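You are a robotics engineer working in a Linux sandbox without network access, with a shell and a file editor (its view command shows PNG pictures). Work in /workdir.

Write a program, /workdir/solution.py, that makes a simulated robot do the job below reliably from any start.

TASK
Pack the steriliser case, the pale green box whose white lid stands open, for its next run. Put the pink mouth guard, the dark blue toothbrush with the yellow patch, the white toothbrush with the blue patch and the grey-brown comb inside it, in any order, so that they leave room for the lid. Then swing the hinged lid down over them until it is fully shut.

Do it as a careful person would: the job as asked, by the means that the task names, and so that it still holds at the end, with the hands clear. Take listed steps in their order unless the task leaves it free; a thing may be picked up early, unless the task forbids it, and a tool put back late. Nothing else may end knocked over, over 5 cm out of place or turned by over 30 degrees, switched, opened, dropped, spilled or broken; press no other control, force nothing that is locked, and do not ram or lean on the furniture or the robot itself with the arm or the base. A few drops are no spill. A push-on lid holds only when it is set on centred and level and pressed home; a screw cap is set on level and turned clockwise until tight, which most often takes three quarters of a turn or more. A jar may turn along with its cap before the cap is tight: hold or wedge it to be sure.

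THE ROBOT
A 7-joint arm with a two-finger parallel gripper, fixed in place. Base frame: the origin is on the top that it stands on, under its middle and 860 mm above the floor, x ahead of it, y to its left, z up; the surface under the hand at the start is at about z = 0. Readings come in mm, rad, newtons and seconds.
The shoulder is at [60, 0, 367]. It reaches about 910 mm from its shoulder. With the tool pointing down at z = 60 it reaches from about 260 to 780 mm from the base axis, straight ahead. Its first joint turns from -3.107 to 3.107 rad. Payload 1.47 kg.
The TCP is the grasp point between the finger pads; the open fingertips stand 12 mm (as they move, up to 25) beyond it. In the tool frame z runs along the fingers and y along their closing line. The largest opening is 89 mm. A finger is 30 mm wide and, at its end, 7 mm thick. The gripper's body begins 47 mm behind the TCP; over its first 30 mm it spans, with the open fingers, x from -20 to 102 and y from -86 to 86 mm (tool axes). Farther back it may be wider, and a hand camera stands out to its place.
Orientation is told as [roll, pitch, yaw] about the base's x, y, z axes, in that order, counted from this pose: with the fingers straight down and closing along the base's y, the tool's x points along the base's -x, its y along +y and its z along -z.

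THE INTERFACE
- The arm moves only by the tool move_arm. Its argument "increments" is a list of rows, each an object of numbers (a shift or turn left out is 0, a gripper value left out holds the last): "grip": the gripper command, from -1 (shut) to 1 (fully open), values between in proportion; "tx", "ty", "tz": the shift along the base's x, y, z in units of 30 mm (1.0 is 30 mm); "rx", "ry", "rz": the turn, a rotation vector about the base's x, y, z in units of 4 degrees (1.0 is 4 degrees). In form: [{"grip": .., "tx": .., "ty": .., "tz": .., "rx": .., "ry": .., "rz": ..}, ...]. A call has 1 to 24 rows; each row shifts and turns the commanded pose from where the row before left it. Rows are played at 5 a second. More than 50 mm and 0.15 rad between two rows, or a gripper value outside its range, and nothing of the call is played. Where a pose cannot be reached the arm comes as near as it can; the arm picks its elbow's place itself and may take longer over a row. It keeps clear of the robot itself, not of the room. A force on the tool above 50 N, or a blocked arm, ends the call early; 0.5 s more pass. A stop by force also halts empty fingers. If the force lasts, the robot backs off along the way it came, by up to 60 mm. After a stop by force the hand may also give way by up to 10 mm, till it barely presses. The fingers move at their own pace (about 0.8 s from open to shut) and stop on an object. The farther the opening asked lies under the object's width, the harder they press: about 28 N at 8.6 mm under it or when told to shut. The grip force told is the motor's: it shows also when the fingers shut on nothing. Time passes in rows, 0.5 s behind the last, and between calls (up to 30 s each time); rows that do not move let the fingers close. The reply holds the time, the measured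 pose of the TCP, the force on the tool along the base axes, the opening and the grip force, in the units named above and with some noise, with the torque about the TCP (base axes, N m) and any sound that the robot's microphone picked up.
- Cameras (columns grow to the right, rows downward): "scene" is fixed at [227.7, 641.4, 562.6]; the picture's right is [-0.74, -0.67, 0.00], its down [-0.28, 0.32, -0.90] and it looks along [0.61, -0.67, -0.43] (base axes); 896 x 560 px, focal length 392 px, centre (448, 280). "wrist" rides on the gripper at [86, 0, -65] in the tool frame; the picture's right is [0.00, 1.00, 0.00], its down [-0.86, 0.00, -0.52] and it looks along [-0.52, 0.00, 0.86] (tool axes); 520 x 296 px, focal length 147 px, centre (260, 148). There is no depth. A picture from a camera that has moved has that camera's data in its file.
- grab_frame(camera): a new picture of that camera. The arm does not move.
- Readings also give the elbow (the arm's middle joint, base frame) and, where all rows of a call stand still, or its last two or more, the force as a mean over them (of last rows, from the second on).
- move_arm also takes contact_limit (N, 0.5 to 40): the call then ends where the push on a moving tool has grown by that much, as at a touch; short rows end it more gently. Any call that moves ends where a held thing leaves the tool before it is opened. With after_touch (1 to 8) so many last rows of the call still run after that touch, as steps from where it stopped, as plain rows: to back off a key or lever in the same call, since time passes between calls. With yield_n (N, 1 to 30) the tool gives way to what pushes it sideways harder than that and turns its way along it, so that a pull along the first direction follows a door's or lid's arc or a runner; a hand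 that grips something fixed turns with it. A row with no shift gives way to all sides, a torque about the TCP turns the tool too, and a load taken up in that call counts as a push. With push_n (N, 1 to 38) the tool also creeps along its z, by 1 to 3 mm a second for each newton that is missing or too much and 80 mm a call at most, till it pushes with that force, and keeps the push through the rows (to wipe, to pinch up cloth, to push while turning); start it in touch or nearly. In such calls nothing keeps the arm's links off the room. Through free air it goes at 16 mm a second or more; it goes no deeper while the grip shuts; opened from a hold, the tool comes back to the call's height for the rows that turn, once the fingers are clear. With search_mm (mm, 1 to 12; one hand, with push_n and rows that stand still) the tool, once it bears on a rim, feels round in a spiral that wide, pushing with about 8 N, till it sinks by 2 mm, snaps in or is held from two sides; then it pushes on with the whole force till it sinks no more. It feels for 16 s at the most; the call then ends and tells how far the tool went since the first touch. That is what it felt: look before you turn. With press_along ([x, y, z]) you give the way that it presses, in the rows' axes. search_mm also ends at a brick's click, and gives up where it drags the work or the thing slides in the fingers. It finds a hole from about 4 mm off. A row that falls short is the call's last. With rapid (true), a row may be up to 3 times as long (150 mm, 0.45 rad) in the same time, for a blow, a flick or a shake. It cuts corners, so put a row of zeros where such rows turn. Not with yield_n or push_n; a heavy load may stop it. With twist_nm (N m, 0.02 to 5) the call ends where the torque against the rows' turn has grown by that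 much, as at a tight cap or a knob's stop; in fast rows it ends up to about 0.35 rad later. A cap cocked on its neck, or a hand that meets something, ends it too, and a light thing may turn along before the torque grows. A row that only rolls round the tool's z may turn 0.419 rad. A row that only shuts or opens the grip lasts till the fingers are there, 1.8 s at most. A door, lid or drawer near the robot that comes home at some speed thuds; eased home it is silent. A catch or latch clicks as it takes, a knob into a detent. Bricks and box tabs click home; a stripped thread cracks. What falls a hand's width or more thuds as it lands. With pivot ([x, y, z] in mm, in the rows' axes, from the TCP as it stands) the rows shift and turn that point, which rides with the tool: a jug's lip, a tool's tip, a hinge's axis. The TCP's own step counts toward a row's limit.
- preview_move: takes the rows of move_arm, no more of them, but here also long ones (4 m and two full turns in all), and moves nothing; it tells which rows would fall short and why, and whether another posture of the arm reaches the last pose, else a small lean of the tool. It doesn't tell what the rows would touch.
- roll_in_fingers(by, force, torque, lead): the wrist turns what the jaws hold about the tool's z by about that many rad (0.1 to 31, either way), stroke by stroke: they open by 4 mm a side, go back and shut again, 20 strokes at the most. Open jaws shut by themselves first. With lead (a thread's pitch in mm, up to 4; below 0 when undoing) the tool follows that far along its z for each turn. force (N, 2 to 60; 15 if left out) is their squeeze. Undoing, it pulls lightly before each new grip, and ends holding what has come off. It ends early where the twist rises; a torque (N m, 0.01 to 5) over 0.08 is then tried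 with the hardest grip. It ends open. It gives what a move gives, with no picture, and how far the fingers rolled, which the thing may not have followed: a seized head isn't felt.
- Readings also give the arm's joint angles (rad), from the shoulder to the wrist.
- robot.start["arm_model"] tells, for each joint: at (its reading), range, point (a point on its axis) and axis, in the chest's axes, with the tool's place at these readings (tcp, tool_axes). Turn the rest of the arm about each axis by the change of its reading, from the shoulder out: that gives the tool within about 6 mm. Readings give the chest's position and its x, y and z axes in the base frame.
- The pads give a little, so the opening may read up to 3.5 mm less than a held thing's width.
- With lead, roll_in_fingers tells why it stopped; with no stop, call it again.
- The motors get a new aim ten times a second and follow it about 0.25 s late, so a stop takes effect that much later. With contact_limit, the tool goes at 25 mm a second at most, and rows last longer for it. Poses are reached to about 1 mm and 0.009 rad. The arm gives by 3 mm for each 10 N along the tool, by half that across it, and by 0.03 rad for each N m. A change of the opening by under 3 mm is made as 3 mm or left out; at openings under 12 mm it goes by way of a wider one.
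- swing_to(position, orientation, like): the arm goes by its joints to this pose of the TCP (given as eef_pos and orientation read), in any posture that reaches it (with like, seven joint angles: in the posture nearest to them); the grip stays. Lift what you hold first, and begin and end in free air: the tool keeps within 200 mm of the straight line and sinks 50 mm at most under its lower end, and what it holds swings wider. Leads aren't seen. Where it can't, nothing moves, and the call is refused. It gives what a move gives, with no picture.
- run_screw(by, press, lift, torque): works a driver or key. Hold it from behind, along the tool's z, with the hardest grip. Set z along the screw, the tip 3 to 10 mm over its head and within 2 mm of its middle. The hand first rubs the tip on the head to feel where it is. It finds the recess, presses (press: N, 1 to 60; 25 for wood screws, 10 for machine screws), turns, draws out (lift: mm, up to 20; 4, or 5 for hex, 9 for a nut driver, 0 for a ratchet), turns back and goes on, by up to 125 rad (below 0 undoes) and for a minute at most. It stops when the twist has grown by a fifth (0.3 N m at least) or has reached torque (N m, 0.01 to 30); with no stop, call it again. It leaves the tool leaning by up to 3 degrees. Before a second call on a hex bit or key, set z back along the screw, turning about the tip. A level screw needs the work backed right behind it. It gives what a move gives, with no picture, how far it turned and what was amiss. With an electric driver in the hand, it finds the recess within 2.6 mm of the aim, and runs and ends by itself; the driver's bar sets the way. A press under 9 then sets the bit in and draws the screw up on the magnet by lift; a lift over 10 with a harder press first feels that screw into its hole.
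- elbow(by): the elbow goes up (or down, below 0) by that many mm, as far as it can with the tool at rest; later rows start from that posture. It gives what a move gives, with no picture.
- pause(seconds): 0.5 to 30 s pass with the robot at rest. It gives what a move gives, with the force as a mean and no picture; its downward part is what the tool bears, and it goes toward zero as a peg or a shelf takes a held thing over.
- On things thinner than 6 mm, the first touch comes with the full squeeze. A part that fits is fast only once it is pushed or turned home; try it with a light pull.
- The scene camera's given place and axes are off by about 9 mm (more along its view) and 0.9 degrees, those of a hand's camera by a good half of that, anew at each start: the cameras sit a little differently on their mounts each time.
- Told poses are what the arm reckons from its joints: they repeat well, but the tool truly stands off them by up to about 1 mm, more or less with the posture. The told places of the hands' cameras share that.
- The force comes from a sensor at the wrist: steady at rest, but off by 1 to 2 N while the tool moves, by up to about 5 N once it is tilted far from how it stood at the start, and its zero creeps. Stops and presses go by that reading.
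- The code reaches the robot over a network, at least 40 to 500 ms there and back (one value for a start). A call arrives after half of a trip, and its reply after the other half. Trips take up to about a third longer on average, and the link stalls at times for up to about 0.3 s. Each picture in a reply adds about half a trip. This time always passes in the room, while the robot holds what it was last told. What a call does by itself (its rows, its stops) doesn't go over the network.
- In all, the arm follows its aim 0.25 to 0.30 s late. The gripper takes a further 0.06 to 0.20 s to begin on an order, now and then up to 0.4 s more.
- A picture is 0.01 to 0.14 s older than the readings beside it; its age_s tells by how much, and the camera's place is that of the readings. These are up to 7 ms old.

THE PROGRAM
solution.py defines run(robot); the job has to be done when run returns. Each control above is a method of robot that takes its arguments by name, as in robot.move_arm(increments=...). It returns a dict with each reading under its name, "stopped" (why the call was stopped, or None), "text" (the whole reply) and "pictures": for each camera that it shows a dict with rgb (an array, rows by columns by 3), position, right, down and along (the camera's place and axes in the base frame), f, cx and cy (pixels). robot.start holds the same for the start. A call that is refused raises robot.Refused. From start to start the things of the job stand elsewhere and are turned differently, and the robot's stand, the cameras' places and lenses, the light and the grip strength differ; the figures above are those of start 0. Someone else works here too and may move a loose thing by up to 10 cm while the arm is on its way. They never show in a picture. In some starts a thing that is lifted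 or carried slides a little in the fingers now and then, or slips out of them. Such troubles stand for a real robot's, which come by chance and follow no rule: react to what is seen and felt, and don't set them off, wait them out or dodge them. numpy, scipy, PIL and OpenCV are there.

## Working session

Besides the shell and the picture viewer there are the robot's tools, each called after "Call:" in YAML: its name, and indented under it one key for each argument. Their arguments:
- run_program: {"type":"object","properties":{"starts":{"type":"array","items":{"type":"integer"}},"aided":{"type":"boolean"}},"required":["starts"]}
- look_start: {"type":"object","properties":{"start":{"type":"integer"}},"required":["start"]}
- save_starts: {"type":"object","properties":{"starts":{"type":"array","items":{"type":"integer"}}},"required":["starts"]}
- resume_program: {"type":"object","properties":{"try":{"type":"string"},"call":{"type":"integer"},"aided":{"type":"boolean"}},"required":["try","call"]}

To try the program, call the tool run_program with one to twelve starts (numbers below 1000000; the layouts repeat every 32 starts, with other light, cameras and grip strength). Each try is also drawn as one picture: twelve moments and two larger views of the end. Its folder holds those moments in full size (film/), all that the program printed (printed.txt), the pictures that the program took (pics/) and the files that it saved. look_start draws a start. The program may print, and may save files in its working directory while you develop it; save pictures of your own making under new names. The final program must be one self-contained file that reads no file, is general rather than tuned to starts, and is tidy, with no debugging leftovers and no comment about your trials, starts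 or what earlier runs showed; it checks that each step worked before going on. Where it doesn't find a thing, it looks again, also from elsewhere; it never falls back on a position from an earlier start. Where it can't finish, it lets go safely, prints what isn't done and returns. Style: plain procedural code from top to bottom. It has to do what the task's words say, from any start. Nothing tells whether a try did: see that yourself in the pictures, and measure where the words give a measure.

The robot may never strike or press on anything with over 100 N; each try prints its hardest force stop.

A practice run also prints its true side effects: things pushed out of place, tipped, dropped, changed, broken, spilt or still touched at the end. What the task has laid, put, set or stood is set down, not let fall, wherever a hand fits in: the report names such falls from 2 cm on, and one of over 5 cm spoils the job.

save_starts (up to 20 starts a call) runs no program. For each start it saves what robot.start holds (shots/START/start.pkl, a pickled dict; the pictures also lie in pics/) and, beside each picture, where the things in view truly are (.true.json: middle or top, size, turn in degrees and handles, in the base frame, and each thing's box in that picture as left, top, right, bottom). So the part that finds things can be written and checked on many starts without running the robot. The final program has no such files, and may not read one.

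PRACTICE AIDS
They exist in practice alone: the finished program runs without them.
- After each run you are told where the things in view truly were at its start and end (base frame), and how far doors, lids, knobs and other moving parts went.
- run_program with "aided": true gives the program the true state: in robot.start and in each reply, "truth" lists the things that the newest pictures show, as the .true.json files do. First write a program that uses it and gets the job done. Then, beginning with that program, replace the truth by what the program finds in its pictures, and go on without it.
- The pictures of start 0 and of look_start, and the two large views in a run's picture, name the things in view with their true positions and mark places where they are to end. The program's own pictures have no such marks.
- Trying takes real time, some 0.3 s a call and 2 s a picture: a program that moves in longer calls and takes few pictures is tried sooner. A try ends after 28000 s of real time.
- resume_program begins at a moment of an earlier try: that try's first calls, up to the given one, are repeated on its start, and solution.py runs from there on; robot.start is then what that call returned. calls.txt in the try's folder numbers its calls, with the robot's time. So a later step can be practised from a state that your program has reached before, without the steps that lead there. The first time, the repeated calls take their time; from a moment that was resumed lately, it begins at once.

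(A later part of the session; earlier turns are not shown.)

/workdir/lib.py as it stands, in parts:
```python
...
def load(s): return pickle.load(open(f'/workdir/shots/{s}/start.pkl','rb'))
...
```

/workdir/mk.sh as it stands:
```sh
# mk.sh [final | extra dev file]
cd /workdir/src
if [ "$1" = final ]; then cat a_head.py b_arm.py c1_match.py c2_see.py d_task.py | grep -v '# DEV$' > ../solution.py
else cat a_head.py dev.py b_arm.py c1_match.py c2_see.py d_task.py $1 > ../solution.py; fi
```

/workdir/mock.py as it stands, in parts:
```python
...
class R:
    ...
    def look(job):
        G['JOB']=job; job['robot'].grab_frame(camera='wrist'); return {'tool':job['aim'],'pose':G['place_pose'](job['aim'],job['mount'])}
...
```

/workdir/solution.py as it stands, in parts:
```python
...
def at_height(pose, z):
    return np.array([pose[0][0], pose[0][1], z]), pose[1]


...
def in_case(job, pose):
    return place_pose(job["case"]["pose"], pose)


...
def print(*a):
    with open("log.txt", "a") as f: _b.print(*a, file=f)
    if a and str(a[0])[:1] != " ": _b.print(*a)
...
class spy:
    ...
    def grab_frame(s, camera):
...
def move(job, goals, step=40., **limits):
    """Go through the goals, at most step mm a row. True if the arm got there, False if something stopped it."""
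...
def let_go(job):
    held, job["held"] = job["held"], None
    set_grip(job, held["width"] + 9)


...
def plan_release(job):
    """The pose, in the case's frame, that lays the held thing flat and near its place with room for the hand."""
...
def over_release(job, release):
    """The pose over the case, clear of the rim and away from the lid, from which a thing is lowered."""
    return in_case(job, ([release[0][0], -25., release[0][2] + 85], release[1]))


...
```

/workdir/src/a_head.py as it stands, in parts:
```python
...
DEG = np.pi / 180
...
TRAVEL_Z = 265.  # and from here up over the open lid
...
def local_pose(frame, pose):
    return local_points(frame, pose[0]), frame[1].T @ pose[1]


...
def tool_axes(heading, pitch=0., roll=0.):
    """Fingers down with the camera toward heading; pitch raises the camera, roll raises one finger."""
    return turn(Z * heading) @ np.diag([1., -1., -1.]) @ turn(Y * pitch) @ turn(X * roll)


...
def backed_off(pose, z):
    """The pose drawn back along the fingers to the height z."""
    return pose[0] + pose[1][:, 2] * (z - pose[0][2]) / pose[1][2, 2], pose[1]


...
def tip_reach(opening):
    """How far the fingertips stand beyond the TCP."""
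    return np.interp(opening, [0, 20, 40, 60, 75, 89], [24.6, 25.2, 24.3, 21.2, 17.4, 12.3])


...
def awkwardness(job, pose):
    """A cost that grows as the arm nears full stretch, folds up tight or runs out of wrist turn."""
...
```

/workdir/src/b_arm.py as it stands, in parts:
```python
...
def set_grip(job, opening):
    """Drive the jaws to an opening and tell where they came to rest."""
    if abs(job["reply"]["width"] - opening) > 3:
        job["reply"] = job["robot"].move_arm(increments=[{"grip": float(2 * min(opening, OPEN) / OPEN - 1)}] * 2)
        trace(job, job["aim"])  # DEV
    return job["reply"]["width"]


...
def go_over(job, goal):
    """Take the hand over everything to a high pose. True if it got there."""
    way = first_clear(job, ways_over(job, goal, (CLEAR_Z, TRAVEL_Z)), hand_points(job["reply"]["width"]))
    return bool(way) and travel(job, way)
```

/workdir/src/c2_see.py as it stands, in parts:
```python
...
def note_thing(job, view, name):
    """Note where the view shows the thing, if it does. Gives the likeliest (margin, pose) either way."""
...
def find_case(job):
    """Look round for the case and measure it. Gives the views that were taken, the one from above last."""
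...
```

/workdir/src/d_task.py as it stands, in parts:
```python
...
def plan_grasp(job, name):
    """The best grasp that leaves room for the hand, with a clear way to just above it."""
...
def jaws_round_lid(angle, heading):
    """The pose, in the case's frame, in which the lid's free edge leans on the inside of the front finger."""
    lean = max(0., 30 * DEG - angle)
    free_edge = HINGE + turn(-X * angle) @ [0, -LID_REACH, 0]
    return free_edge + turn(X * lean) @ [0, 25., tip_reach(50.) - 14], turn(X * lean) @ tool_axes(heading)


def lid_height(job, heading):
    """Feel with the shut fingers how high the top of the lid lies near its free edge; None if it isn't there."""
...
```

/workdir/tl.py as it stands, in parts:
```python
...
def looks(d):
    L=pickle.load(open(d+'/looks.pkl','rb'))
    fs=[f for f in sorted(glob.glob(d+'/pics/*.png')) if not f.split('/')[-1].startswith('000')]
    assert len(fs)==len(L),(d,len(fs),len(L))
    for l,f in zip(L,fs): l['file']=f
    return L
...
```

```bash
cd /workdir
cat > mkres.py <<'E'
# mkres.py run look body.py : builds solution.py whose run() restores the job of that look and calls test(job)
import sys, pickle, base64, subprocess
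L = pickle.load(open('runs/%s/looks.pkl' % sys.argv[1], 'rb'))
job = L[int(sys.argv[2])]['job']
src = '''
import base64
def run(robot):
    job = _pk.loads(base64.b64decode(%r))
    start = robot.start
    job["robot"] = spy(robot); job["robot"].job = job; job["reply"] = start
    test(job)
''' % base64.b64encode(pickle.dumps(job)).decode()
open('src/x_res.py', 'w').write(src + open(sys.argv[3]).read())
subprocess.run(['sh', 'mk.sh', 'x_res.py'])
print(L[int(sys.argv[2])]['clock'], L[int(sys.argv[2])]['stage'])
E
cat > b1.py <<'E'
def peek(job, what):
    out = {}
    for cam in ("scene",):
        job["robot"].grab_frame(cam)
        for k in ("UV steriliser plug", "UV steriliser", "UV steriliser lid"):
            if k in _T: out[k[13:]] = [_T[k].get(q) for q in ("centre", "tilt", "yaw", "now")]
    print(what, np.round(job["reply"]["eef_pos"], 1).tolist(), job["reply"]["contact_force"], out)
def test(job):
    release = plan_release(job); z = release[0][2]
    peek(job, "over")
    move(job, [in_case(job, at_height(release, z + rise)) for rise in (70, 12)], 5., contact_limit=3.5); peek(job, "down12")
    move(job, [in_case(job, at_height(release, z + 6))], 0.7, contact_limit=0.9); peek(job, "down6")
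    move(job, [in_case(job, at_height(release, z - 9))], 0.7, contact_limit=0.9); peek(job, "touch1")
    move(job, [in_case(job, at_height(release, z - 9))], 0.7, contact_limit=0.9); peek(job, "touch2")
    let_go(job); peek(job, "open")
    move(job, [in_case(job, at_height(release, z + 70))], 15.); peek(job, "up")
    move(job, [over_release(job, release)], 15.); peek(job, "over")
E
./py mkres.py 014_start66 4 b1.py; sed -n 1,60p runs/014_start66/calls.txt | cut -c1-100
```

```text
54.6 carry comb
1 3.6 s swing_to
2 4.1 s preview_move
3 5.6 s move_arm
4 5.7 s grab_frame
5 6.4 s preview_move
6 9.2 s move_arm
7 9.3 s grab_frame
8 12.7 s preview_move
9 14.4 s move_arm
10 18.4 s move_arm
11 18.5 s grab_frame
12 21.3 s preview_move
13 27.2 s move_arm
14 27.3 s grab_frame
15 28.6 s preview_move
16 31.4 s move_arm
17 33.4 s move_arm
18 35.7 s move_arm
19 36.4 s preview_move
20 37.7 s move_arm
21 49.4 s move_arm
22 54.6 s move_arm
23 54.7 s grab_frame
24 59.7 s move_arm
25 63.9 s move_arm
26 65.2 s move_arm
27 66.5 s move_arm
28 68.5 s move_arm
29 68.6 s preview_move
30 70.3 s move_arm
31 71.9 s move_arm
32 72.0 s grab_frame
33 77.6 s preview_move
34 79.5 s move_arm
35 82.7 s move_arm
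36 82.8 s grab_frame
37 84.8 s preview_move
38 90.8 s move_arm
39 90.9 s grab_frame
40 92.0 s preview_move
41 94.9 s move_arm
42 96.3 s move_arm
43 98.6 s move_arm
44 99.2 s preview_move
45 100.4 s move_arm
46 110.0 s move_arm
47 111.4 s move_arm
48 111.5 s grab_frame
49 116.7 s move_arm
50 118.4 s move_arm
51 121.8 s move_arm
52 123.0 s move_arm
53 124.5 s move_arm
54 126.7 s move_arm
55 126.8 s preview_move
56 128.7 s move_arm
57 130.5 s move_arm
58 130.6 s grab_frame
59 132.9 s preview_move
60 134.8 s move_arm
```

Call:
resume_program:
  try: "014_start66"
  call: 23
  aided: true

```text
start 66: the program ran to its end; ended at 71 s after 15 calls; force stops 0; side effects: uv box plug tipped; picture: runs/015_start66/film.png
truly, at the start (base frame, mm): mouth guard middle [238.0, 387.0, 6.0], turned -29.0 degrees; UV steriliser middle [457.0, 161.0, 38.0], turned 128.0 degrees; toothbrush middle [383.0, 314.0, 6.0], turned -47.0 degrees; toothbrush middle [315.0, 334.0, 6.0], turned -47.0 degrees; comb middle [389.0, 565.0, 3.0], turned -106.0 degrees; UV steriliser lid middle [387.0, 109.0, 147.0], turned to 104.3 degrees (shut 0.0, open 105.0); UV steriliser plug middle [423.0, 45.0, 22.0], turned -135.0 degrees; UV steriliser cord middle [448.0, 86.0, 19.0]; nail lamp start button middle [438.0, -184.0, 94.0], slid to -0.0 (shut 0.0, open 3.0); red gel nail stand middle [339.0, 14.0, 13.0], turned -135.0 degrees
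truly, at the end (base frame, mm): mouth guard middle [238.0, 387.0, 6.0], turned -29.0 degrees; UV steriliser middle [458.0, 161.0, 38.0], turned 129.0 degrees; toothbrush middle [383.0, 314.0, 6.0], turned -47.0 degrees; toothbrush middle [315.0, 334.0, 6.0], turned -47.0 degrees; comb middle [464.0, 164.0, 24.0], turned 127.0 degrees; UV steriliser lid middle [387.0, 107.0, 146.0], turned to 105.0 degrees (shut 0.0, open 105.0); UV steriliser cord middle [448.0, 83.0, 17.0]; gold ring middle [573.0, 304.0, 3.0], turned -135.0 degrees; UV steriliser plug middle [373.0, 42.0, 29.0], turned -71.0 degrees; brass hoop middle [629.0, 233.0, 3.0], turned -135.0 degrees; red gel nail stand middle [324.0, 28.0, 13.0], turned -114.0 degrees; silver bangle middle [679.0, 325.0, 4.0], turned -135.0 degrees; ultrasonic bath start button middle [741.0, 270.0, 55.0], slid to -0.0 (shut 0.0, open 3.0); teal gel nail stand middle [233.0, -21.0, 13.0], turned -135.0 degrees; water jug middle [643.0, 474.0, 73.0], turned 115.0 degrees; ultrasonic bath lid middle [829.0, 231.0, 114.0], turned to -0.0 degrees (shut 0.0, open 105.0)
truly, parts that move: UV steriliser lid turns from 0 (shut) to 105 (open) degrees: 104.3 at the start, 104.3 to 105 on the way, 105 at the end; nail lamp start button slides from 0 (shut) to 3 (open) mm: -0 at the start, -0 to -0 on the way, -0 at the end; ultrasonic bath start button slides from 0 (shut) to 3 (open) mm: -0 at the start, -0 to -0 on the way, -0 at the end; ultrasonic bath lid turns from 0 (shut) to 105 (open) degrees: -0 at the start, -0 to -0 on the way, -0 at the end
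over [475.6, 180.7, 130.7] [0.4, -0.1, 0.1] {' plug': [[423.0, 45.0, 22.0], 3, -135.0, None], '': [[457.0, 161.0, 38.0], 2, 128.0, None], ' lid': [[387.0, 109.0, 147.0], None, None, 104.3]}
down12 [461.8, 168.4, 57.5] [0.7, -0.1, -0.4] {' plug': [[423.0, 45.0, 22.0], 3, -135.0, None], '': [[457.0, 161.0, 38.0], 2, 128.0, None], ' lid': [[387.0, 109.0, 147.0], None, None, 104.3]}
down6 [461.6, 168.2, 51.8] [0.3, -0.1, 0.2] {' plug': [[423.0, 45.0, 22.0], 3, -135.0, None], '': [[457.0, 161.0, 38.0], 2, 128.0, None], ' lid': [[387.0, 109.0, 147.0], None, None, 104.3]}
touch1 [461.7, 168.6, 46.7] [0.1, 0.1, 0.6] {' plug': [[373.0, 43.0, 29.0], 158, -72.0, None], '': [[458.0, 161.0, 38.0], 2, 129.0, None], ' lid': [[387.0, 107.0, 146.0], None, None, 105.0]}
touch2 [461.9, 168.3, 47.0] [0.0, -0.1, 1.2] {' plug': [[373.0, 43.0, 29.0], 158, -72.0, None], '': [[458.0, 161.0, 38.0], 2, 129.0, None], ' lid': [[386.0, 108.0, 146.0], None, None, 105.0]}
open [461.9, 168.3, 47.0] [0.3, -0.2, 0.0] {' plug': [[373.0, 42.0, 29.0], 160, -71.0, None], '': [[458.0, 161.0, 38.0], 2, 129.0, None], ' lid': [[387.0, 107.0, 146.0], None, None, 105.0]}
up [461.2, 169.9, 114.8] [0.4, 0.0, 0.1] {' plug': [[373.0, 42.0, 29.0], 160, -71.0, None], '': [[458.0, 161.0, 38.0], 2, 129.0, None], ' lid': [[387.0, 107.0, 146.0], None, None, 105.0]}
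over [475.4, 181.3, 130.2] [0.4, -0.3, 0.2] {' plug': [[373.0, 42.0, 29.0], 160, -71.0, None], '': [[458.0, 161.0, 38.0], 2, 129.0, None], ' lid': [[387.0, 107.0, 146.0], None, None, 105.0]}
```

```bash
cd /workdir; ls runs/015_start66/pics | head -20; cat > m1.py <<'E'
import cv2, glob, json, numpy as np
fs = sorted(glob.glob('runs/015_start66/pics/*scene.png'))
c = json.load(open(fs[-1][:-4]+'.json')); print(c.keys())
P = np.array([430,100,20.])-np.array(c['position'])
u = c['cx']+c['f']*(P@c['right'])/(P@c['along']); v = c['cy']+c['f']*(P@c['down'])/(P@c['along'])
u,v=int(u),int(v)
ims=[cv2.resize(cv2.imread(f)[v-110:v+70,u-150:u+110],None,fx=3,fy=3,interpolation=cv2.INTER_CUBIC) for f in (fs[-6],fs[-5])]
w=sorted(glob.glob('runs/014_start66/pics/*wrist.png'))
ims2=[cv2.resize(cv2.imread(f),(780,444),interpolation=cv2.INTER_CUBIC) for f in (w[0],w[1])]
cv2.imwrite('v/m.jpg',np.vstack([np.hstack(ims),np.hstack(ims2)]))
E
./py m1.py
```

```text
031_wrist.json
031_wrist.png
032_scene.json
032_scene.png
034_scene.json
034_scene.png
036_scene.json
036_scene.png
038_scene.json
038_scene.png
040_scene.json
040_scene.png
042_scene.json
042_scene.png
044_scene.json
044_scene.png
046_scene.json
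046_scene.png
dict_keys(['position', 'right', 'down', 'along', 'f', 'cx', 'cy', 'age_s'])
```

View /workdir/v/m.jpg

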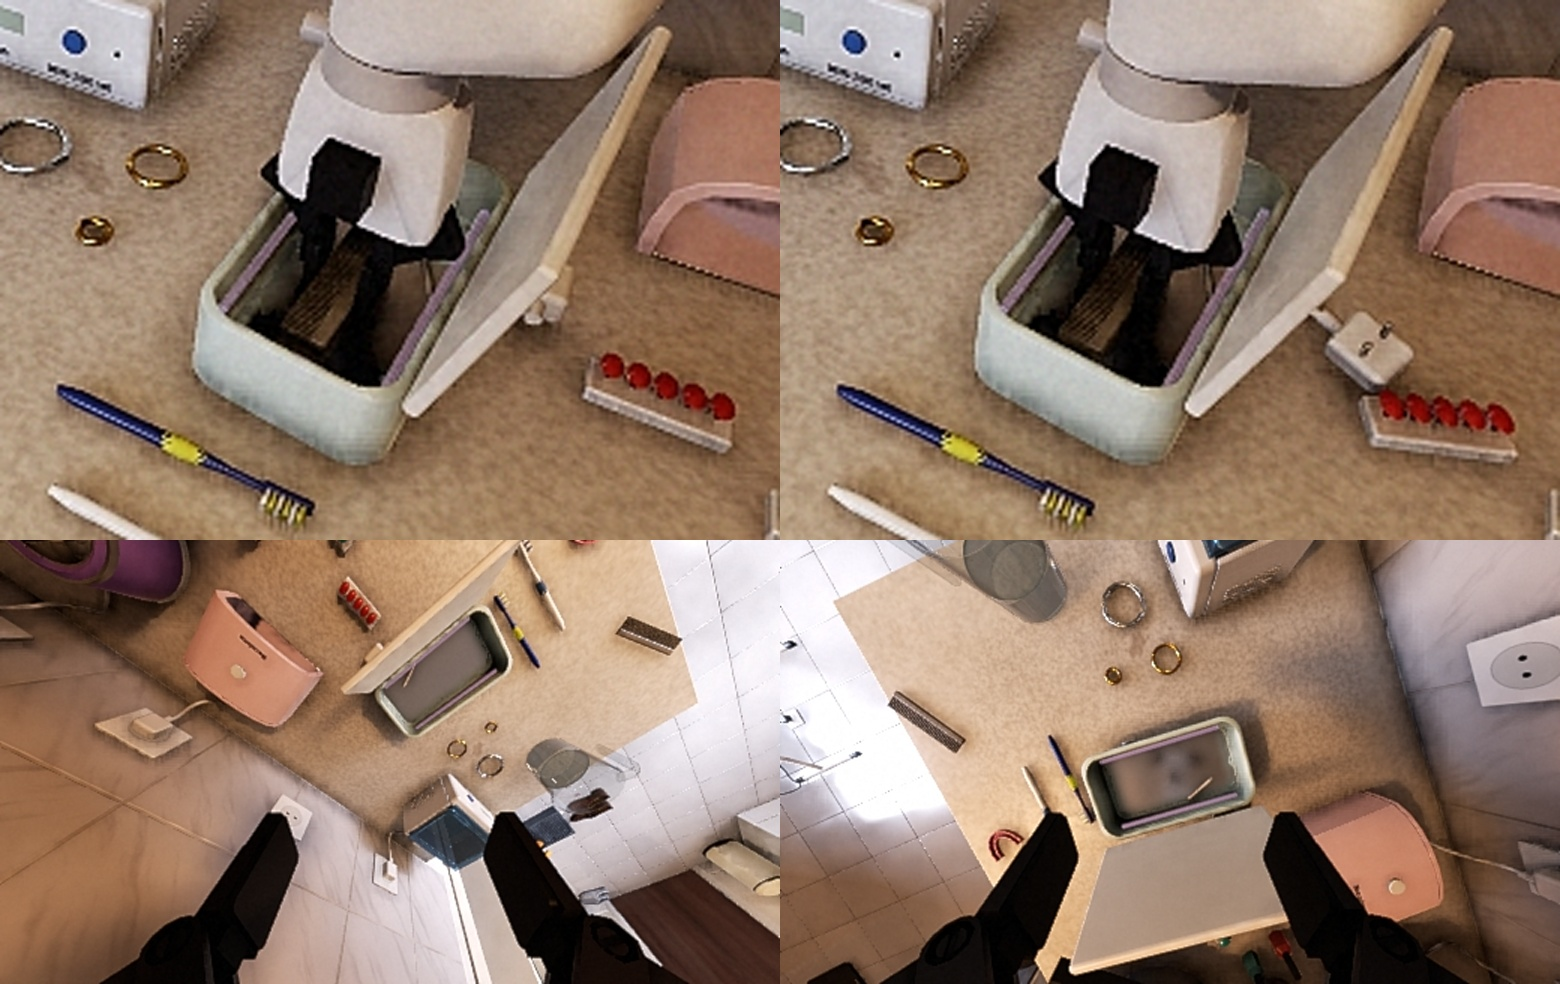

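```bash
cd /workdir && cat runs/013_start44/log.txt | cut -c1-220 | tail -20; cat > b2.py <<'E'
def peek(job, what):
    out = {}
    job["robot"].grab_frame("scene")
    for k in ("UV steriliser plug", "UV steriliser", "UV steriliser lid", "comb"):
        if k in _T: out[k[13:]] = [_T[k].get(q) for q in ("centre", "tilt", "yaw", "now") if q in _T[k]]
    print(what, np.round(job["reply"]["eef_pos"], 1).tolist(), job["reply"]["contact_force"], list(out.values()))
def test(job):
    release = plan_release(job); z = release[0][2]
    move(job, [in_case(job, at_height(release, z + rise)) for rise in (70, 12)], 5., contact_limit=3.5)
    move(job, [in_case(job, at_height(release, z + 5))], 0.7, contact_limit=0.9); peek(job, "down5")
    let_go(job); peek(job, "open")
    move(job, [in_case(job, at_height(release, z + 70)), over_release(job, release)], 15.); peek(job, "over")
E
./py mkres.py 014_start66 4 b2.py
```

```text
62.8 [('liser', [458.0, 109.0, 38.0], 2, None), ('comb', [487.0, 115.0, 110.0], 2, None), ('r lid', [387.0, 58.0, 147.0], None, 103.7), (' plug', [422.0, -4.0, 22.0], 7, None)]
   t68 None p[476, 104, 55] e0.5 w30.0 F[-0.2, -0.1, 0.2] q[-0.0, 0.5, 0.2, 2.4, -0.4, 0.3, -1.7]  
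67.8 [('liser', [458.0, 109.0, 38.0], 2, None), ('comb', [476.0, 104.0, 33.0], 2, None), ('r lid', [387.0, 58.0, 147.0], None, 103.7), (' plug', [422.0, -4.0, 22.0], 7, None)]
79.2 [('liser', [458.0, 109.0, 38.0], 2, None), ('comb', [476.0, 104.0, 33.0], 2, None), ('r lid', [387.0, 58.0, 147.0], None, 103.7), (' plug', [422.0, -4.0, 22.0], 7, None)]
   t84 None p[476, 104, 47] e4.0 w30.0 F[0.0, -0.3, 0.5] q[-0.0, 0.5, 0.2, 2.4, -0.4, 0.3, -1.6]  TOUCH
83.5 [('liser', [458.0, 109.0, 38.0], 2, None), ('comb', [476.0, 103.0, 25.0], 2, None), ('r lid', [387.0, 58.0, 147.0], None, 103.7), (' plug', [422.0, -4.0, 22.0], 7, None)]
   t86 None p[476, 104, 47] e0.1 w38.1 F[-0.1, -0.2, 0.1] q[-0.0, 0.5, 0.2, 2.4, -0.4, 0.3, -1.6]  
85.5 [('liser', [458.0, 109.0, 38.0], 2, None), ('comb', [476.0, 103.0, 24.0], 2, None), ('r lid', [387.0, 58.0, 147.0], None, 103.7), (' plug', [422.0, -4.0, 22.0], 7, None)]
   t92 None p[471, 109, 274] e0.9 w38.1 F[-0.3, -0.1, 0.2] q[-0.1, -0.1, 0.4, 2.3, 0.0, 0.9, -2.0]  
   t93 None p[470, 109, 284] e1.0 w38.1 F[-0.4, -0.3, 0.1] q[-0.1, -0.1, 0.4, 2.3, 0.0, 0.9, -2.0]  
   t98 None p[494, -77, 289] e1.0 w38.1 F[-0.1, 0.1, 0.2] q[-0.5, -0.2, 0.3, 2.4, 0.1, 0.8, -0.1]  
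97.5 [('liser', [458.0, 109.0, 38.0], 2, None), ('comb', [476.0, 103.0, 24.0], 2, None), ('r lid', [387.0, 58.0, 147.0], None, 103.7), (' plug', [422.0, -4.0, 22.0], 7, None)]
108.9 [('liser', [458.0, 109.0, 38.0], 2, None), ('comb', [476.0, 103.0, 24.0], 2, None), ('r lid', [387.0, 58.0, 147.0], None, 103.7), (' plug', [422.0, -4.0, 22.0], 7, None)]
120.3 [('liser', [458.0, 109.0, 38.0], 2, None), ('comb', [476.0, 103.0, 24.0], 2, None), ('r lid', [387.0, 58.0, 147.0], None, 103.7), (' plug', [422.0, -4.0, 22.0], 7, None)]
131.7 [('liser', [458.0, 109.0, 38.0], 2, None), ('comb', [476.0, 103.0, 24.0], 2, None), ('r lid', [387.0, 58.0, 147.0], None, 103.7), (' plug', [422.0, -4.0, 22.0], 7, None)]
54.6 carry comb
```

Call:
resume_program:
  try: "014_start66"
  call: 23
  aided: true

```text
start 66: the program ran to its end; ended at 66 s after 7 calls; force stops 0; side effects: none; picture: runs/016_start66/film.png
truly, at the start (base frame, mm): mouth guard middle [238.0, 387.0, 6.0], turned -29.0 degrees; UV steriliser middle [457.0, 161.0, 38.0], turned 128.0 degrees; toothbrush middle [383.0, 314.0, 6.0], turned -47.0 degrees; toothbrush middle [315.0, 334.0, 6.0], turned -47.0 degrees; comb middle [389.0, 565.0, 3.0], turned -106.0 degrees; UV steriliser lid middle [387.0, 109.0, 147.0], turned to 104.3 degrees (shut 0.0, open 105.0); UV steriliser plug middle [423.0, 45.0, 22.0], turned -135.0 degrees; UV steriliser cord middle [448.0, 86.0, 19.0]; nail lamp start button middle [438.0, -184.0, 94.0], slid to -0.0 (shut 0.0, open 3.0); red gel nail stand middle [339.0, 14.0, 13.0], turned -135.0 degrees
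truly, at the end (base frame, mm): mouth guard middle [238.0, 387.0, 6.0], turned -29.0 degrees; UV steriliser middle [457.0, 161.0, 38.0], turned 128.0 degrees; toothbrush middle [383.0, 314.0, 6.0], turned -47.0 degrees; toothbrush middle [315.0, 334.0, 6.0], turned -47.0 degrees; comb middle [464.0, 165.0, 24.0], turned 128.0 degrees; UV steriliser lid middle [387.0, 109.0, 147.0], turned to 104.3 degrees (shut 0.0, open 105.0); UV steriliser cord middle [448.0, 86.0, 19.0]; UV steriliser plug middle [423.0, 45.0, 22.0], turned -135.0 degrees; gold ring middle [573.0, 304.0, 3.0], turned -135.0 degrees; brass hoop middle [629.0, 233.0, 3.0], turned -135.0 degrees; red gel nail stand middle [339.0, 14.0, 13.0], turned -135.0 degrees; silver bangle middle [679.0, 325.0, 4.0], turned -135.0 degrees; ultrasonic bath start button middle [741.0, 270.0, 55.0], slid to -0.0 (shut 0.0, open 3.0); teal gel nail stand middle [233.0, -21.0, 13.0], turned -135.0 degrees; water jug middle [643.0, 474.0, 73.0], turned 115.0 degrees; ultrasonic bath lid middle [829.0, 231.0, 114.0], turned to -0.0 degrees (shut 0.0, open 105.0)
truly, parts that move: UV steriliser lid turns from 0 (shut) to 105 (open) degrees: 104.3 at the start, 104.3 to 104.3 on the way, 104.3 at the end; nail lamp start button slides from 0 (shut) to 3 (open) mm: -0 at the start, -0 to -0 on the way, -0 at the end; ultrasonic bath start button slides from 0 (shut) to 3 (open) mm: -0 at the start, -0 to -0 on the way, -0 at the end; ultrasonic bath lid turns from 0 (shut) to 105 (open) degrees: -0 at the start, -0 to -0 on the way, -0 at the end
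down5 [461.5, 168.6, 50.4] [0.5, -0.3, -0.1] [[[423.0, 45.0, 22.0], 3, -135.0], [[464.0, 165.0, 29.0], 1, 128.0], [[387.0, 109.0, 147.0], 104.3]]
open [461.4, 168.5, 50.3] [0.1, -0.1, 0.2] [[[423.0, 45.0, 22.0], 3, -135.0], [[464.0, 165.0, 24.0], 2, 128.0], [[387.0, 109.0, 147.0], 104.3]]
over [476.5, 180.6, 129.9] [0.2, -0.2, 0.2] [[[423.0, 45.0, 22.0], 3, -135.0], [[464.0, 165.0, 24.0], 2, 128.0], [[387.0, 109.0, 147.0], 104.3]]
```

```bash
cd /workdir; cat b2.py > b3.py; cat >> b3.py <<'E'
    find_case(job)
    first = job["case"]["lid"] - 8 * DEG
    angles = np.interp(np.arange(72), [0, 16, 36, 71], [first, 45 * DEG, 7 * DEG, -1 * DEG])
    arcs = {heading: [in_case(job, jaws_round_lid(angle, heading)) for angle in angles] for heading in (0., np.pi)}
    heading = min(arcs, key=lambda heading: sum(awkwardness(job, pose) for pose in arcs[heading]))
    arc = arcs[heading]
    set_grip(job, 50.)
    go_over(job, at_height(arc[0], TRAVEL_Z)); move(job, arc[:1], 4., contact_limit=4); peek(job, "at lid")
    for a, b in ((0, 8), (8, 16), (16, 26), (26, 36), (36, 55), (55, 72)):
        move(job, arc[a:b], contact_limit=8); peek(job, "arc%d" % b)
    position, axes = local_pose(job["case"]["pose"], job["aim"])
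    move(job, [in_case(job, (position + [0, -14, 3], axes))], 3., contact_limit=8); peek(job, "out")
    move(job, [in_case(job, (position + [0, -25, 42], axes))], 15.)
    print(lid_height(job, heading)); peek(job, "felt")
E
./py mkres.py 014_start66 4 b3.py
```

```text
54.6 carry comb
```

Call:
resume_program:
  try: "014_start66"
  call: 23
  aided: true

```text
start 66: the program ran to its end; ended at 112 s after 36 calls; force stops 0; side effects: uv box plug tipped; uv box lid is still touched; picture: runs/017_start66/film.png
truly, at the start (base frame, mm): mouth guard middle [238.0, 387.0, 6.0], turned -29.0 degrees; UV steriliser middle [457.0, 161.0, 38.0], turned 128.0 degrees; toothbrush middle [383.0, 314.0, 6.0], turned -47.0 degrees; toothbrush middle [315.0, 334.0, 6.0], turned -47.0 degrees; comb middle [389.0, 565.0, 3.0], turned -106.0 degrees; UV steriliser lid middle [387.0, 109.0, 147.0], turned to 104.3 degrees (shut 0.0, open 105.0); UV steriliser plug middle [423.0, 45.0, 22.0], turned -135.0 degrees; UV steriliser cord middle [448.0, 86.0, 19.0]; nail lamp start button middle [438.0, -184.0, 94.0], slid to -0.0 (shut 0.0, open 3.0); red gel nail stand middle [339.0, 14.0, 13.0], turned -135.0 degrees
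truly, at the end (base frame, mm): mouth guard middle [238.0, 387.0, 6.0], turned -29.0 degrees; UV steriliser middle [457.0, 161.0, 38.0], turned 130.0 degrees; toothbrush middle [383.0, 314.0, 6.0], turned -47.0 degrees; toothbrush middle [315.0, 334.0, 6.0], turned -47.0 degrees; UV steriliser lid middle [461.0, 166.0, 79.0], turned to -0.0 degrees (shut 0.0, open 105.0); UV steriliser cord middle [448.0, 83.0, 18.0]; gold ring middle [573.0, 304.0, 3.0], turned -135.0 degrees; brass hoop middle [629.0, 233.0, 3.0], turned -135.0 degrees; UV steriliser plug middle [374.0, 44.0, 29.0], turned -73.0 degrees; red gel nail stand middle [323.0, 28.0, 13.0], turned -114.0 degrees; silver bangle middle [679.0, 325.0, 4.0], turned -135.0 degrees; ultrasonic bath start button middle [741.0, 270.0, 55.0], slid to -0.0 (shut 0.0, open 3.0); water jug middle [643.0, 474.0, 73.0], turned 115.0 degrees; ultrasonic bath lid middle [829.0, 231.0, 114.0], turned to -0.0 degrees (shut 0.0, open 105.0); teal gel nail stand middle [233.0, -21.0, 13.0], turned -135.0 degrees; ultrasonic bath middle [826.0, 235.0, 55.0], turned -135.0 degrees
truly, parts that move: UV steriliser lid turns from 0 (shut) to 105 (open) degrees: 104.3 at the start, -0 to 104.3 on the way, -0 at the end; nail lamp start button slides from 0 (shut) to 3 (open) mm: -0 at the start, -0 to -0 on the way, -0 at the end; ultrasonic bath start button slides from 0 (shut) to 3 (open) mm: -0 at the start, -0 to -0 on the way, -0 at the end; ultrasonic bath lid turns from 0 (shut) to 105 (open) degrees: -0 at the start, -0 to -0 on the way, -0 at the end
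down5 [461.5, 167.8, 49.6] [0.3, -0.1, -0.1] [[[423.0, 45.0, 22.0], 3, -135.0], [[464.0, 164.0, 28.0], 1, 128.0], [[387.0, 109.0, 147.0], 104.3]]
open [461.5, 167.8, 49.6] [0.3, -0.1, 0.0] [[[423.0, 45.0, 22.0], 3, -135.0], [[464.0, 164.0, 24.0], 2, 128.0], [[387.0, 109.0, 147.0], 104.3]]
over [476.1, 181.7, 130.4] [0.2, -0.2, 0.3] [[[423.0, 45.0, 22.0], 3, -135.0], [[464.0, 164.0, 24.0], 2, 128.0], [[387.0, 109.0, 147.0], 104.3]]
at lid [366.5, 100.7, 224.3] [0.0, 0.2, 0.1] [[[423.0, 45.0, 22.0], 3, -135.0], [[464.0, 164.0, 24.0], 2, 128.0], [[387.0, 109.0, 147.0], 104.3]]
arc8 [411.3, 135.4, 220.9] [0.2, -0.3, 0.2] [[[373.0, 45.0, 29.0], 159, -73.0], [[464.0, 165.0, 24.0], 2, 128.0], [[401.0, 119.0, 149.0], 91.1]]
arc16 [456.7, 169.2, 190.1] [0.4, -0.1, 0.4] [[[373.0, 45.0, 29.0], 159, -73.0], [[464.0, 165.0, 24.0], 2, 128.0], [[432.0, 144.0, 141.0], 59.1]]
arc26 [482.8, 187.5, 151.6] [1.3, 0.8, 0.7] [[[373.0, 45.0, 29.0], 159, -73.0], [[464.0, 165.0, 24.0], 1, 128.0], [[453.0, 160.0, 114.0], 29.2]]
arc36 [497.6, 198.8, 114.3] [0.8, 0.0, -0.6] [[[373.0, 45.0, 29.0], 159, -73.0], [[464.0, 164.0, 24.0], 1, 128.0], [[460.0, 165.0, 92.0], 10.2]]
arc55 [500.3, 202.0, 100.6] [0.4, 0.8, -0.2] [[[374.0, 44.0, 29.0], 160, -73.0], [[463.0, 164.0, 24.0], 2, 129.0], [[461.0, 166.0, 83.0], 3.4]]
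arc72 [503.1, 202.5, 93.0] [0.0, -0.2, 0.1] [[[374.0, 44.0, 29.0], 160, -73.0], [[463.0, 164.0, 24.0], 2, 129.0], [[461.0, 166.0, 79.0], -0.0]]
out [513.5, 210.9, 95.3] [0.0, -0.1, 0.2] [[[374.0, 44.0, 29.0], 160, -73.0], [[463.0, 164.0, 24.0], 2, 129.0], [[461.0, 166.0, 79.0], -0.0]]
81.71762047270533
felt [487.1, 190.6, 108.1] [0.2, 0.0, 1.0] [[[374.0, 44.0, 29.0], 160, -73.0], [[463.0, 164.0, 24.0], 1, 129.0], [[461.0, 166.0, 79.0], -0.0]]
```

```bash
cd /workdir; cat b2.py > b3.py; cat >> b3.py <<'E'
    find_case(job)
    first = job["case"]["lid"] - 8 * DEG
    angles = np.interp(np.arange(72), [0, 16, 36, 71], [first, 45 * DEG, 7 * DEG, -1 * DEG])
    arcs = {heading: [in_case(job, jaws_round_lid(angle, heading)) for angle in angles] for heading in (0., np.pi)}
    heading = min(arcs, key=lambda heading: sum(awkwardness(job, pose) for pose in arcs[heading]))
    arc = arcs[heading]
    set_grip(job, 50.)
    go_over(job, at_height(arc[0], TRAVEL_Z)); move(job, arc[:1], 4., contact_limit=4); peek(job, "at lid")
    a = first
    while a > 0:
        move(job, [in_case(job, jaws_round_lid(b, heading)) for b in np.linspace(a, a - 7 * DEG, 49)[1:]], contact_limit=8); a -= 7 * DEG; peek(job, "arc%d" % (a / DEG))
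        if _T["UV steriliser plug"]["tilt"] > 30: break
E
./py mkres.py 014_start66 4 b3.py
```

```text
54.6 carry comb
```

Call:
resume_program:
  try: "014_start66"
  call: 23
  aided: true

```text
start 66: the program ran to its end; ended at 88 s after 20 calls; force stops 0; side effects: uv box plug tipped; picture: runs/018_start66/film.png
truly, at the start (base frame, mm): mouth guard middle [238.0, 387.0, 6.0], turned -29.0 degrees; UV steriliser middle [457.0, 161.0, 38.0], turned 128.0 degrees; toothbrush middle [383.0, 314.0, 6.0], turned -47.0 degrees; toothbrush middle [315.0, 334.0, 6.0], turned -47.0 degrees; comb middle [389.0, 565.0, 3.0], turned -106.0 degrees; UV steriliser lid middle [387.0, 109.0, 147.0], turned to 104.3 degrees (shut 0.0, open 105.0); UV steriliser plug middle [423.0, 45.0, 22.0], turned -135.0 degrees; UV steriliser cord middle [448.0, 86.0, 19.0]; nail lamp start button middle [438.0, -184.0, 94.0], slid to -0.0 (shut 0.0, open 3.0); red gel nail stand middle [339.0, 14.0, 13.0], turned -135.0 degrees
truly, at the end (base frame, mm): mouth guard middle [238.0, 387.0, 6.0], turned -29.0 degrees; UV steriliser middle [458.0, 161.0, 38.0], turned 129.0 degrees; toothbrush middle [383.0, 314.0, 6.0], turned -47.0 degrees; toothbrush middle [315.0, 334.0, 6.0], turned -47.0 degrees; comb middle [465.0, 167.0, 24.0], turned 128.0 degrees; UV steriliser lid middle [394.0, 112.0, 148.0], turned to 98.6 degrees (shut 0.0, open 105.0); UV steriliser cord middle [449.0, 83.0, 18.0]; UV steriliser plug middle [375.0, 39.0, 29.0], turned -69.0 degrees; red gel nail stand middle [324.0, 27.0, 13.0], turned -119.0 degrees; teal gel nail stand middle [233.0, -21.0, 13.0], turned -135.0 degrees; nail lamp start button middle [438.0, -184.0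, 94.0], slid to -0.0 (shut 0.0, open 3.0); gold ring middle [573.0, 304.0, 3.0], turned -135.0 degrees; brass hoop middle [629.0, 233.0, 3.0], turned -135.0 degrees; nail lamp middle [437.0, -182.0, 46.0], turned -135.0 degrees; nail polish bottle middle [240.0, -141.0, 36.0], turned -135.0 degrees; nail polish bottle middle [184.0, -113.0, 36.0], turned -115.0 degrees
truly, parts that move: UV steriliser lid turns from 0 (shut) to 105 (open) degrees: 104.3 at the start, 98.6 to 104.3 on the way, 98.6 at the end; nail lamp start button slides from 0 (shut) to 3 (open) mm: -0 at the start, -0 to -0 on the way, -0 at the end; ultrasonic bath start button slides from 0 (shut) to 3 (open) mm: -0 at the start, -0 to -0 on the way, -0 at the end; ultrasonic bath lid turns from 0 (shut) to 105 (open) degrees: -0 at the start, -0 to -0 on the way, -0 at the end
down5 [461.5, 168.6, 50.4] [0.5, -0.3, -0.1] [[[423.0, 45.0, 22.0], 3, -135.0], [[464.0, 165.0, 29.0], 1, 128.0], [[387.0, 109.0, 147.0], 104.3]]
open [461.4, 168.5, 50.3] [0.1, -0.1, 0.2] [[[423.0, 45.0, 22.0], 3, -135.0], [[464.0, 165.0, 24.0], 2, 128.0], [[387.0, 109.0, 147.0], 104.3]]
over [476.5, 180.6, 129.9] [0.2, -0.2, 0.2] [[[423.0, 45.0, 22.0], 3, -135.0], [[464.0, 165.0, 24.0], 2, 128.0], [[387.0, 109.0, 147.0], 104.3]]
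at lid [371.4, 99.7, 223.6] [0.2, -0.3, 0.2] [[[423.0, 45.0, 22.0], 3, -135.0], [[464.0, 165.0, 24.0], 2, 128.0], [[387.0, 109.0, 147.0], 104.3]]
arc89 [385.6, 108.6, 224.8] [0.5, -0.2, 0.0] [[[423.0, 45.0, 22.0], 3, -135.0], [[464.0, 165.0, 24.0], 2, 128.0], [[387.0, 109.0, 147.0], 104.3]]
arc82 [399.1, 119.9, 223.4] [0.1, -0.5, 0.2] [[[375.0, 39.0, 29.0], 159, -69.0], [[465.0, 167.0, 24.0], 2, 128.0], [[394.0, 112.0, 148.0], 98.6]]
```

```bash
cd /workdir
cat > b4.py <<'E'
def test(job):
    name = "blue toothbrush"
    note_thing(job, look(job), name)
    grasp = plan_grasp(job, name); pose = grasp["pose"]; z = pose[0][2]
    print("plan", pose[0].round(1))
    move(job, [backed_off(pose, z + 20), backed_off(pose, z - 4)], 2., contact_limit=3); print("touch", job["reply"]["eef_pos"], job["reply"]["torque"])
    job["robot"].grab_frame("wrist"); job["robot"].grab_frame("scene")
    up = backed_off(pose, z + 25); move(job, [up, (up[0] + [0, 32, 0], up[1])], 10.)
    pose = (pose[0] + [0, 32, 0], pose[1])
    move(job, [backed_off(pose, z - 4)], 2., contact_limit=3); print("bare", job["reply"]["eef_pos"])
    for w, pitch, roll in ((30, 0, 0), (30, 0, 12), (30, 16, 0), (30, -16, 0), (18, 0, -12)):
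        yaw = np.arctan2(pose[1][1, 0], pose[1][0, 0]); axes = tool_axes(yaw, pitch * DEG, roll * DEG)
        lift = 15 * abs(axes[2, 0]) + (w / 2 + 7) * abs(axes[2, 1])
        p = (np.array([600., 20, lift]) - tip_reach(w) * axes[:, 2], axes)
        move(job, [at_height(job["aim"], 70), at_height(p, 70), at_height(p, p[0][2] + 8)], 20.); set_grip(job, w)
        move(job, [at_height(p, p[0][2] - 6)], 1., contact_limit=2); print(w, pitch, roll, "early by", round(job["reply"]["eef_pos"][2] - p[0][2], 1), job["reply"]["contact_force"])
E
./py mkres.py 014_start95 9 b4.py; grep -n grab runs/014_start95/calls.txt | sed -n 9,11p
```

```text
95.8 near blue toothbrush
41:41 87.3 s grab_frame
44:44 95.9 s grab_frame
54:54 110.2 s grab_frame
```

Call:
resume_program:
  try: "014_start95"
  call: 44
  aided: true

```text
start 95: the program ran to its end; ended at 136 s after 18 calls; force stops 0; side effects: none; picture: runs/019_start95/film.png
truly, at the start (base frame, mm): mouth guard middle [235.0, 90.0, 6.0], turned 40.0 degrees; UV steriliser middle [426.0, -161.0, 35.0], turned -172.0 degrees; toothbrush middle [492.0, -49.0, 6.0], turned -92.0 degrees; toothbrush middle [459.0, 13.0, 6.0], turned -92.0 degrees; comb middle [622.0, 98.0, 3.0], turned -141.0 degrees; UV steriliser lid middle [438.0, -243.0, 145.0], turned to 100.1 degrees (shut 0.0, open 105.0); UV steriliser start button middle [372.0, -101.0, 35.0], slid to -0.0 (shut 0.0, open 3.0)
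truly, at the end (base frame, mm): mouth guard middle [235.0, 90.0, 6.0], turned 40.0 degrees; UV steriliser middle [426.0, -162.0, 35.0], turned -172.0 degrees; toothbrush middle [492.0, -49.0, 6.0], turned -92.0 degrees; toothbrush middle [459.0, 14.0, 6.0], turned -92.0 degrees; comb middle [427.0, -155.0, 21.0], turned -172.0 degrees; UV steriliser lid middle [438.0, -244.0, 145.0], turned to 100.2 degrees (shut 0.0, open 105.0); gold ring middle [620.0, -190.0, 3.0], turned 180.0 degrees; water jug middle [790.0, -120.0, 73.0], turned 70.0 degrees; UV steriliser start button middle [372.0, -102.0, 35.0], slid to -0.0 (shut 0.0, open 3.0); nail drawer middle [580.0, -157.0, -187.0], slid to 0.0 (shut 0.0, open 400.0); silver bangle middle [710.0, -250.0, 4.0], turned 180.0 degrees; brass hoop middle [610.0, -280.0, 3.0], turned 180.0 degrees; UV steriliser cord middle [392.0, -256.0, 42.0]; ultrasonic bath start button middle [715.0, -333.0, 55.0], slid to -0.0 (shut 0.0, open 3.0); UV steriliser plug middle [350.0, -309.0, 22.0], turned 179.0 degrees; red gel nail stand middle [250.0, -230.0, 13.0], turned 180.0 degrees
truly, parts that move: UV steriliser lid turns from 0 (shut) to 105 (open) degrees: 100.1 at the start, 100.1 to 100.2 on the way, 100.2 at the end; UV steriliser start button slides from 0 (shut) to 3 (open) mm: -0 at the start, -0 to -0 on the way, -0 at the end; ultrasonic bath start button slides from 0 (shut) to 3 (open) mm: -0 at the start, -0 to -0 on the way, -0 at the end; ultrasonic bath lid turns from 0 (shut) to 105 (open) degrees: -0 at the start, -0 to -0 on the way, -0 at the end; nail drawer slides from 0 (shut) to 400 (open) mm: 0 at the start, 0 to 0 on the way, 0 at the end
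plan [503.9 -47.8  30. ]
touch [504.5, -47.5, 32.4] [0.06, 0.05, -0.01]
bare [504.2, -14.7, 33.6]
30 0 0 early by 0.2 [0.1, 0.1, 1.1]
30 0 12 early by -0.2 [-0.3, 0.1, 0.3]
30 16 0 early by 0.2 [-0.3, -0.5, 0.2]
30 -16 0 early by 0.4 [-0.4, -0.1, 1.0]
18 0 -12 early by -0.2 [0.0, -0.5, 0.5]
```

```bash
cd /workdir && cat > m1.py <<'E'
import cv2, glob, json, numpy as np
d='runs/019_start95/pics/'
fs = sorted(glob.glob(d+'*scene.png')); w=sorted(glob.glob(d+'*wrist.png'))
c = json.load(open(fs[-1][:-4]+'.json'))
P = np.array([500,-50,40.])-np.array(c['position'])
u = c['cx']+c['f']*(P@c['right'])/(P@c['along']); v = c['cy']+c['f']*(P@c['down'])/(P@c['along'])
u,v=int(u),int(v)
a=cv2.resize(cv2.imread(fs[-1])[v-74:v+74,u-60:u+60],None,fx=4,fy=4,interpolation=cv2.INTER_CUBIC)
b=cv2.resize(cv2.imread(w[-1])[:,110:410],None,fx=2,fy=2,interpolation=cv2.INTER_CUBIC)
cv2.imwrite('v/m.jpg',np.hstack([a,b]))
E
./py m1.py
```

```text
(no output)
```

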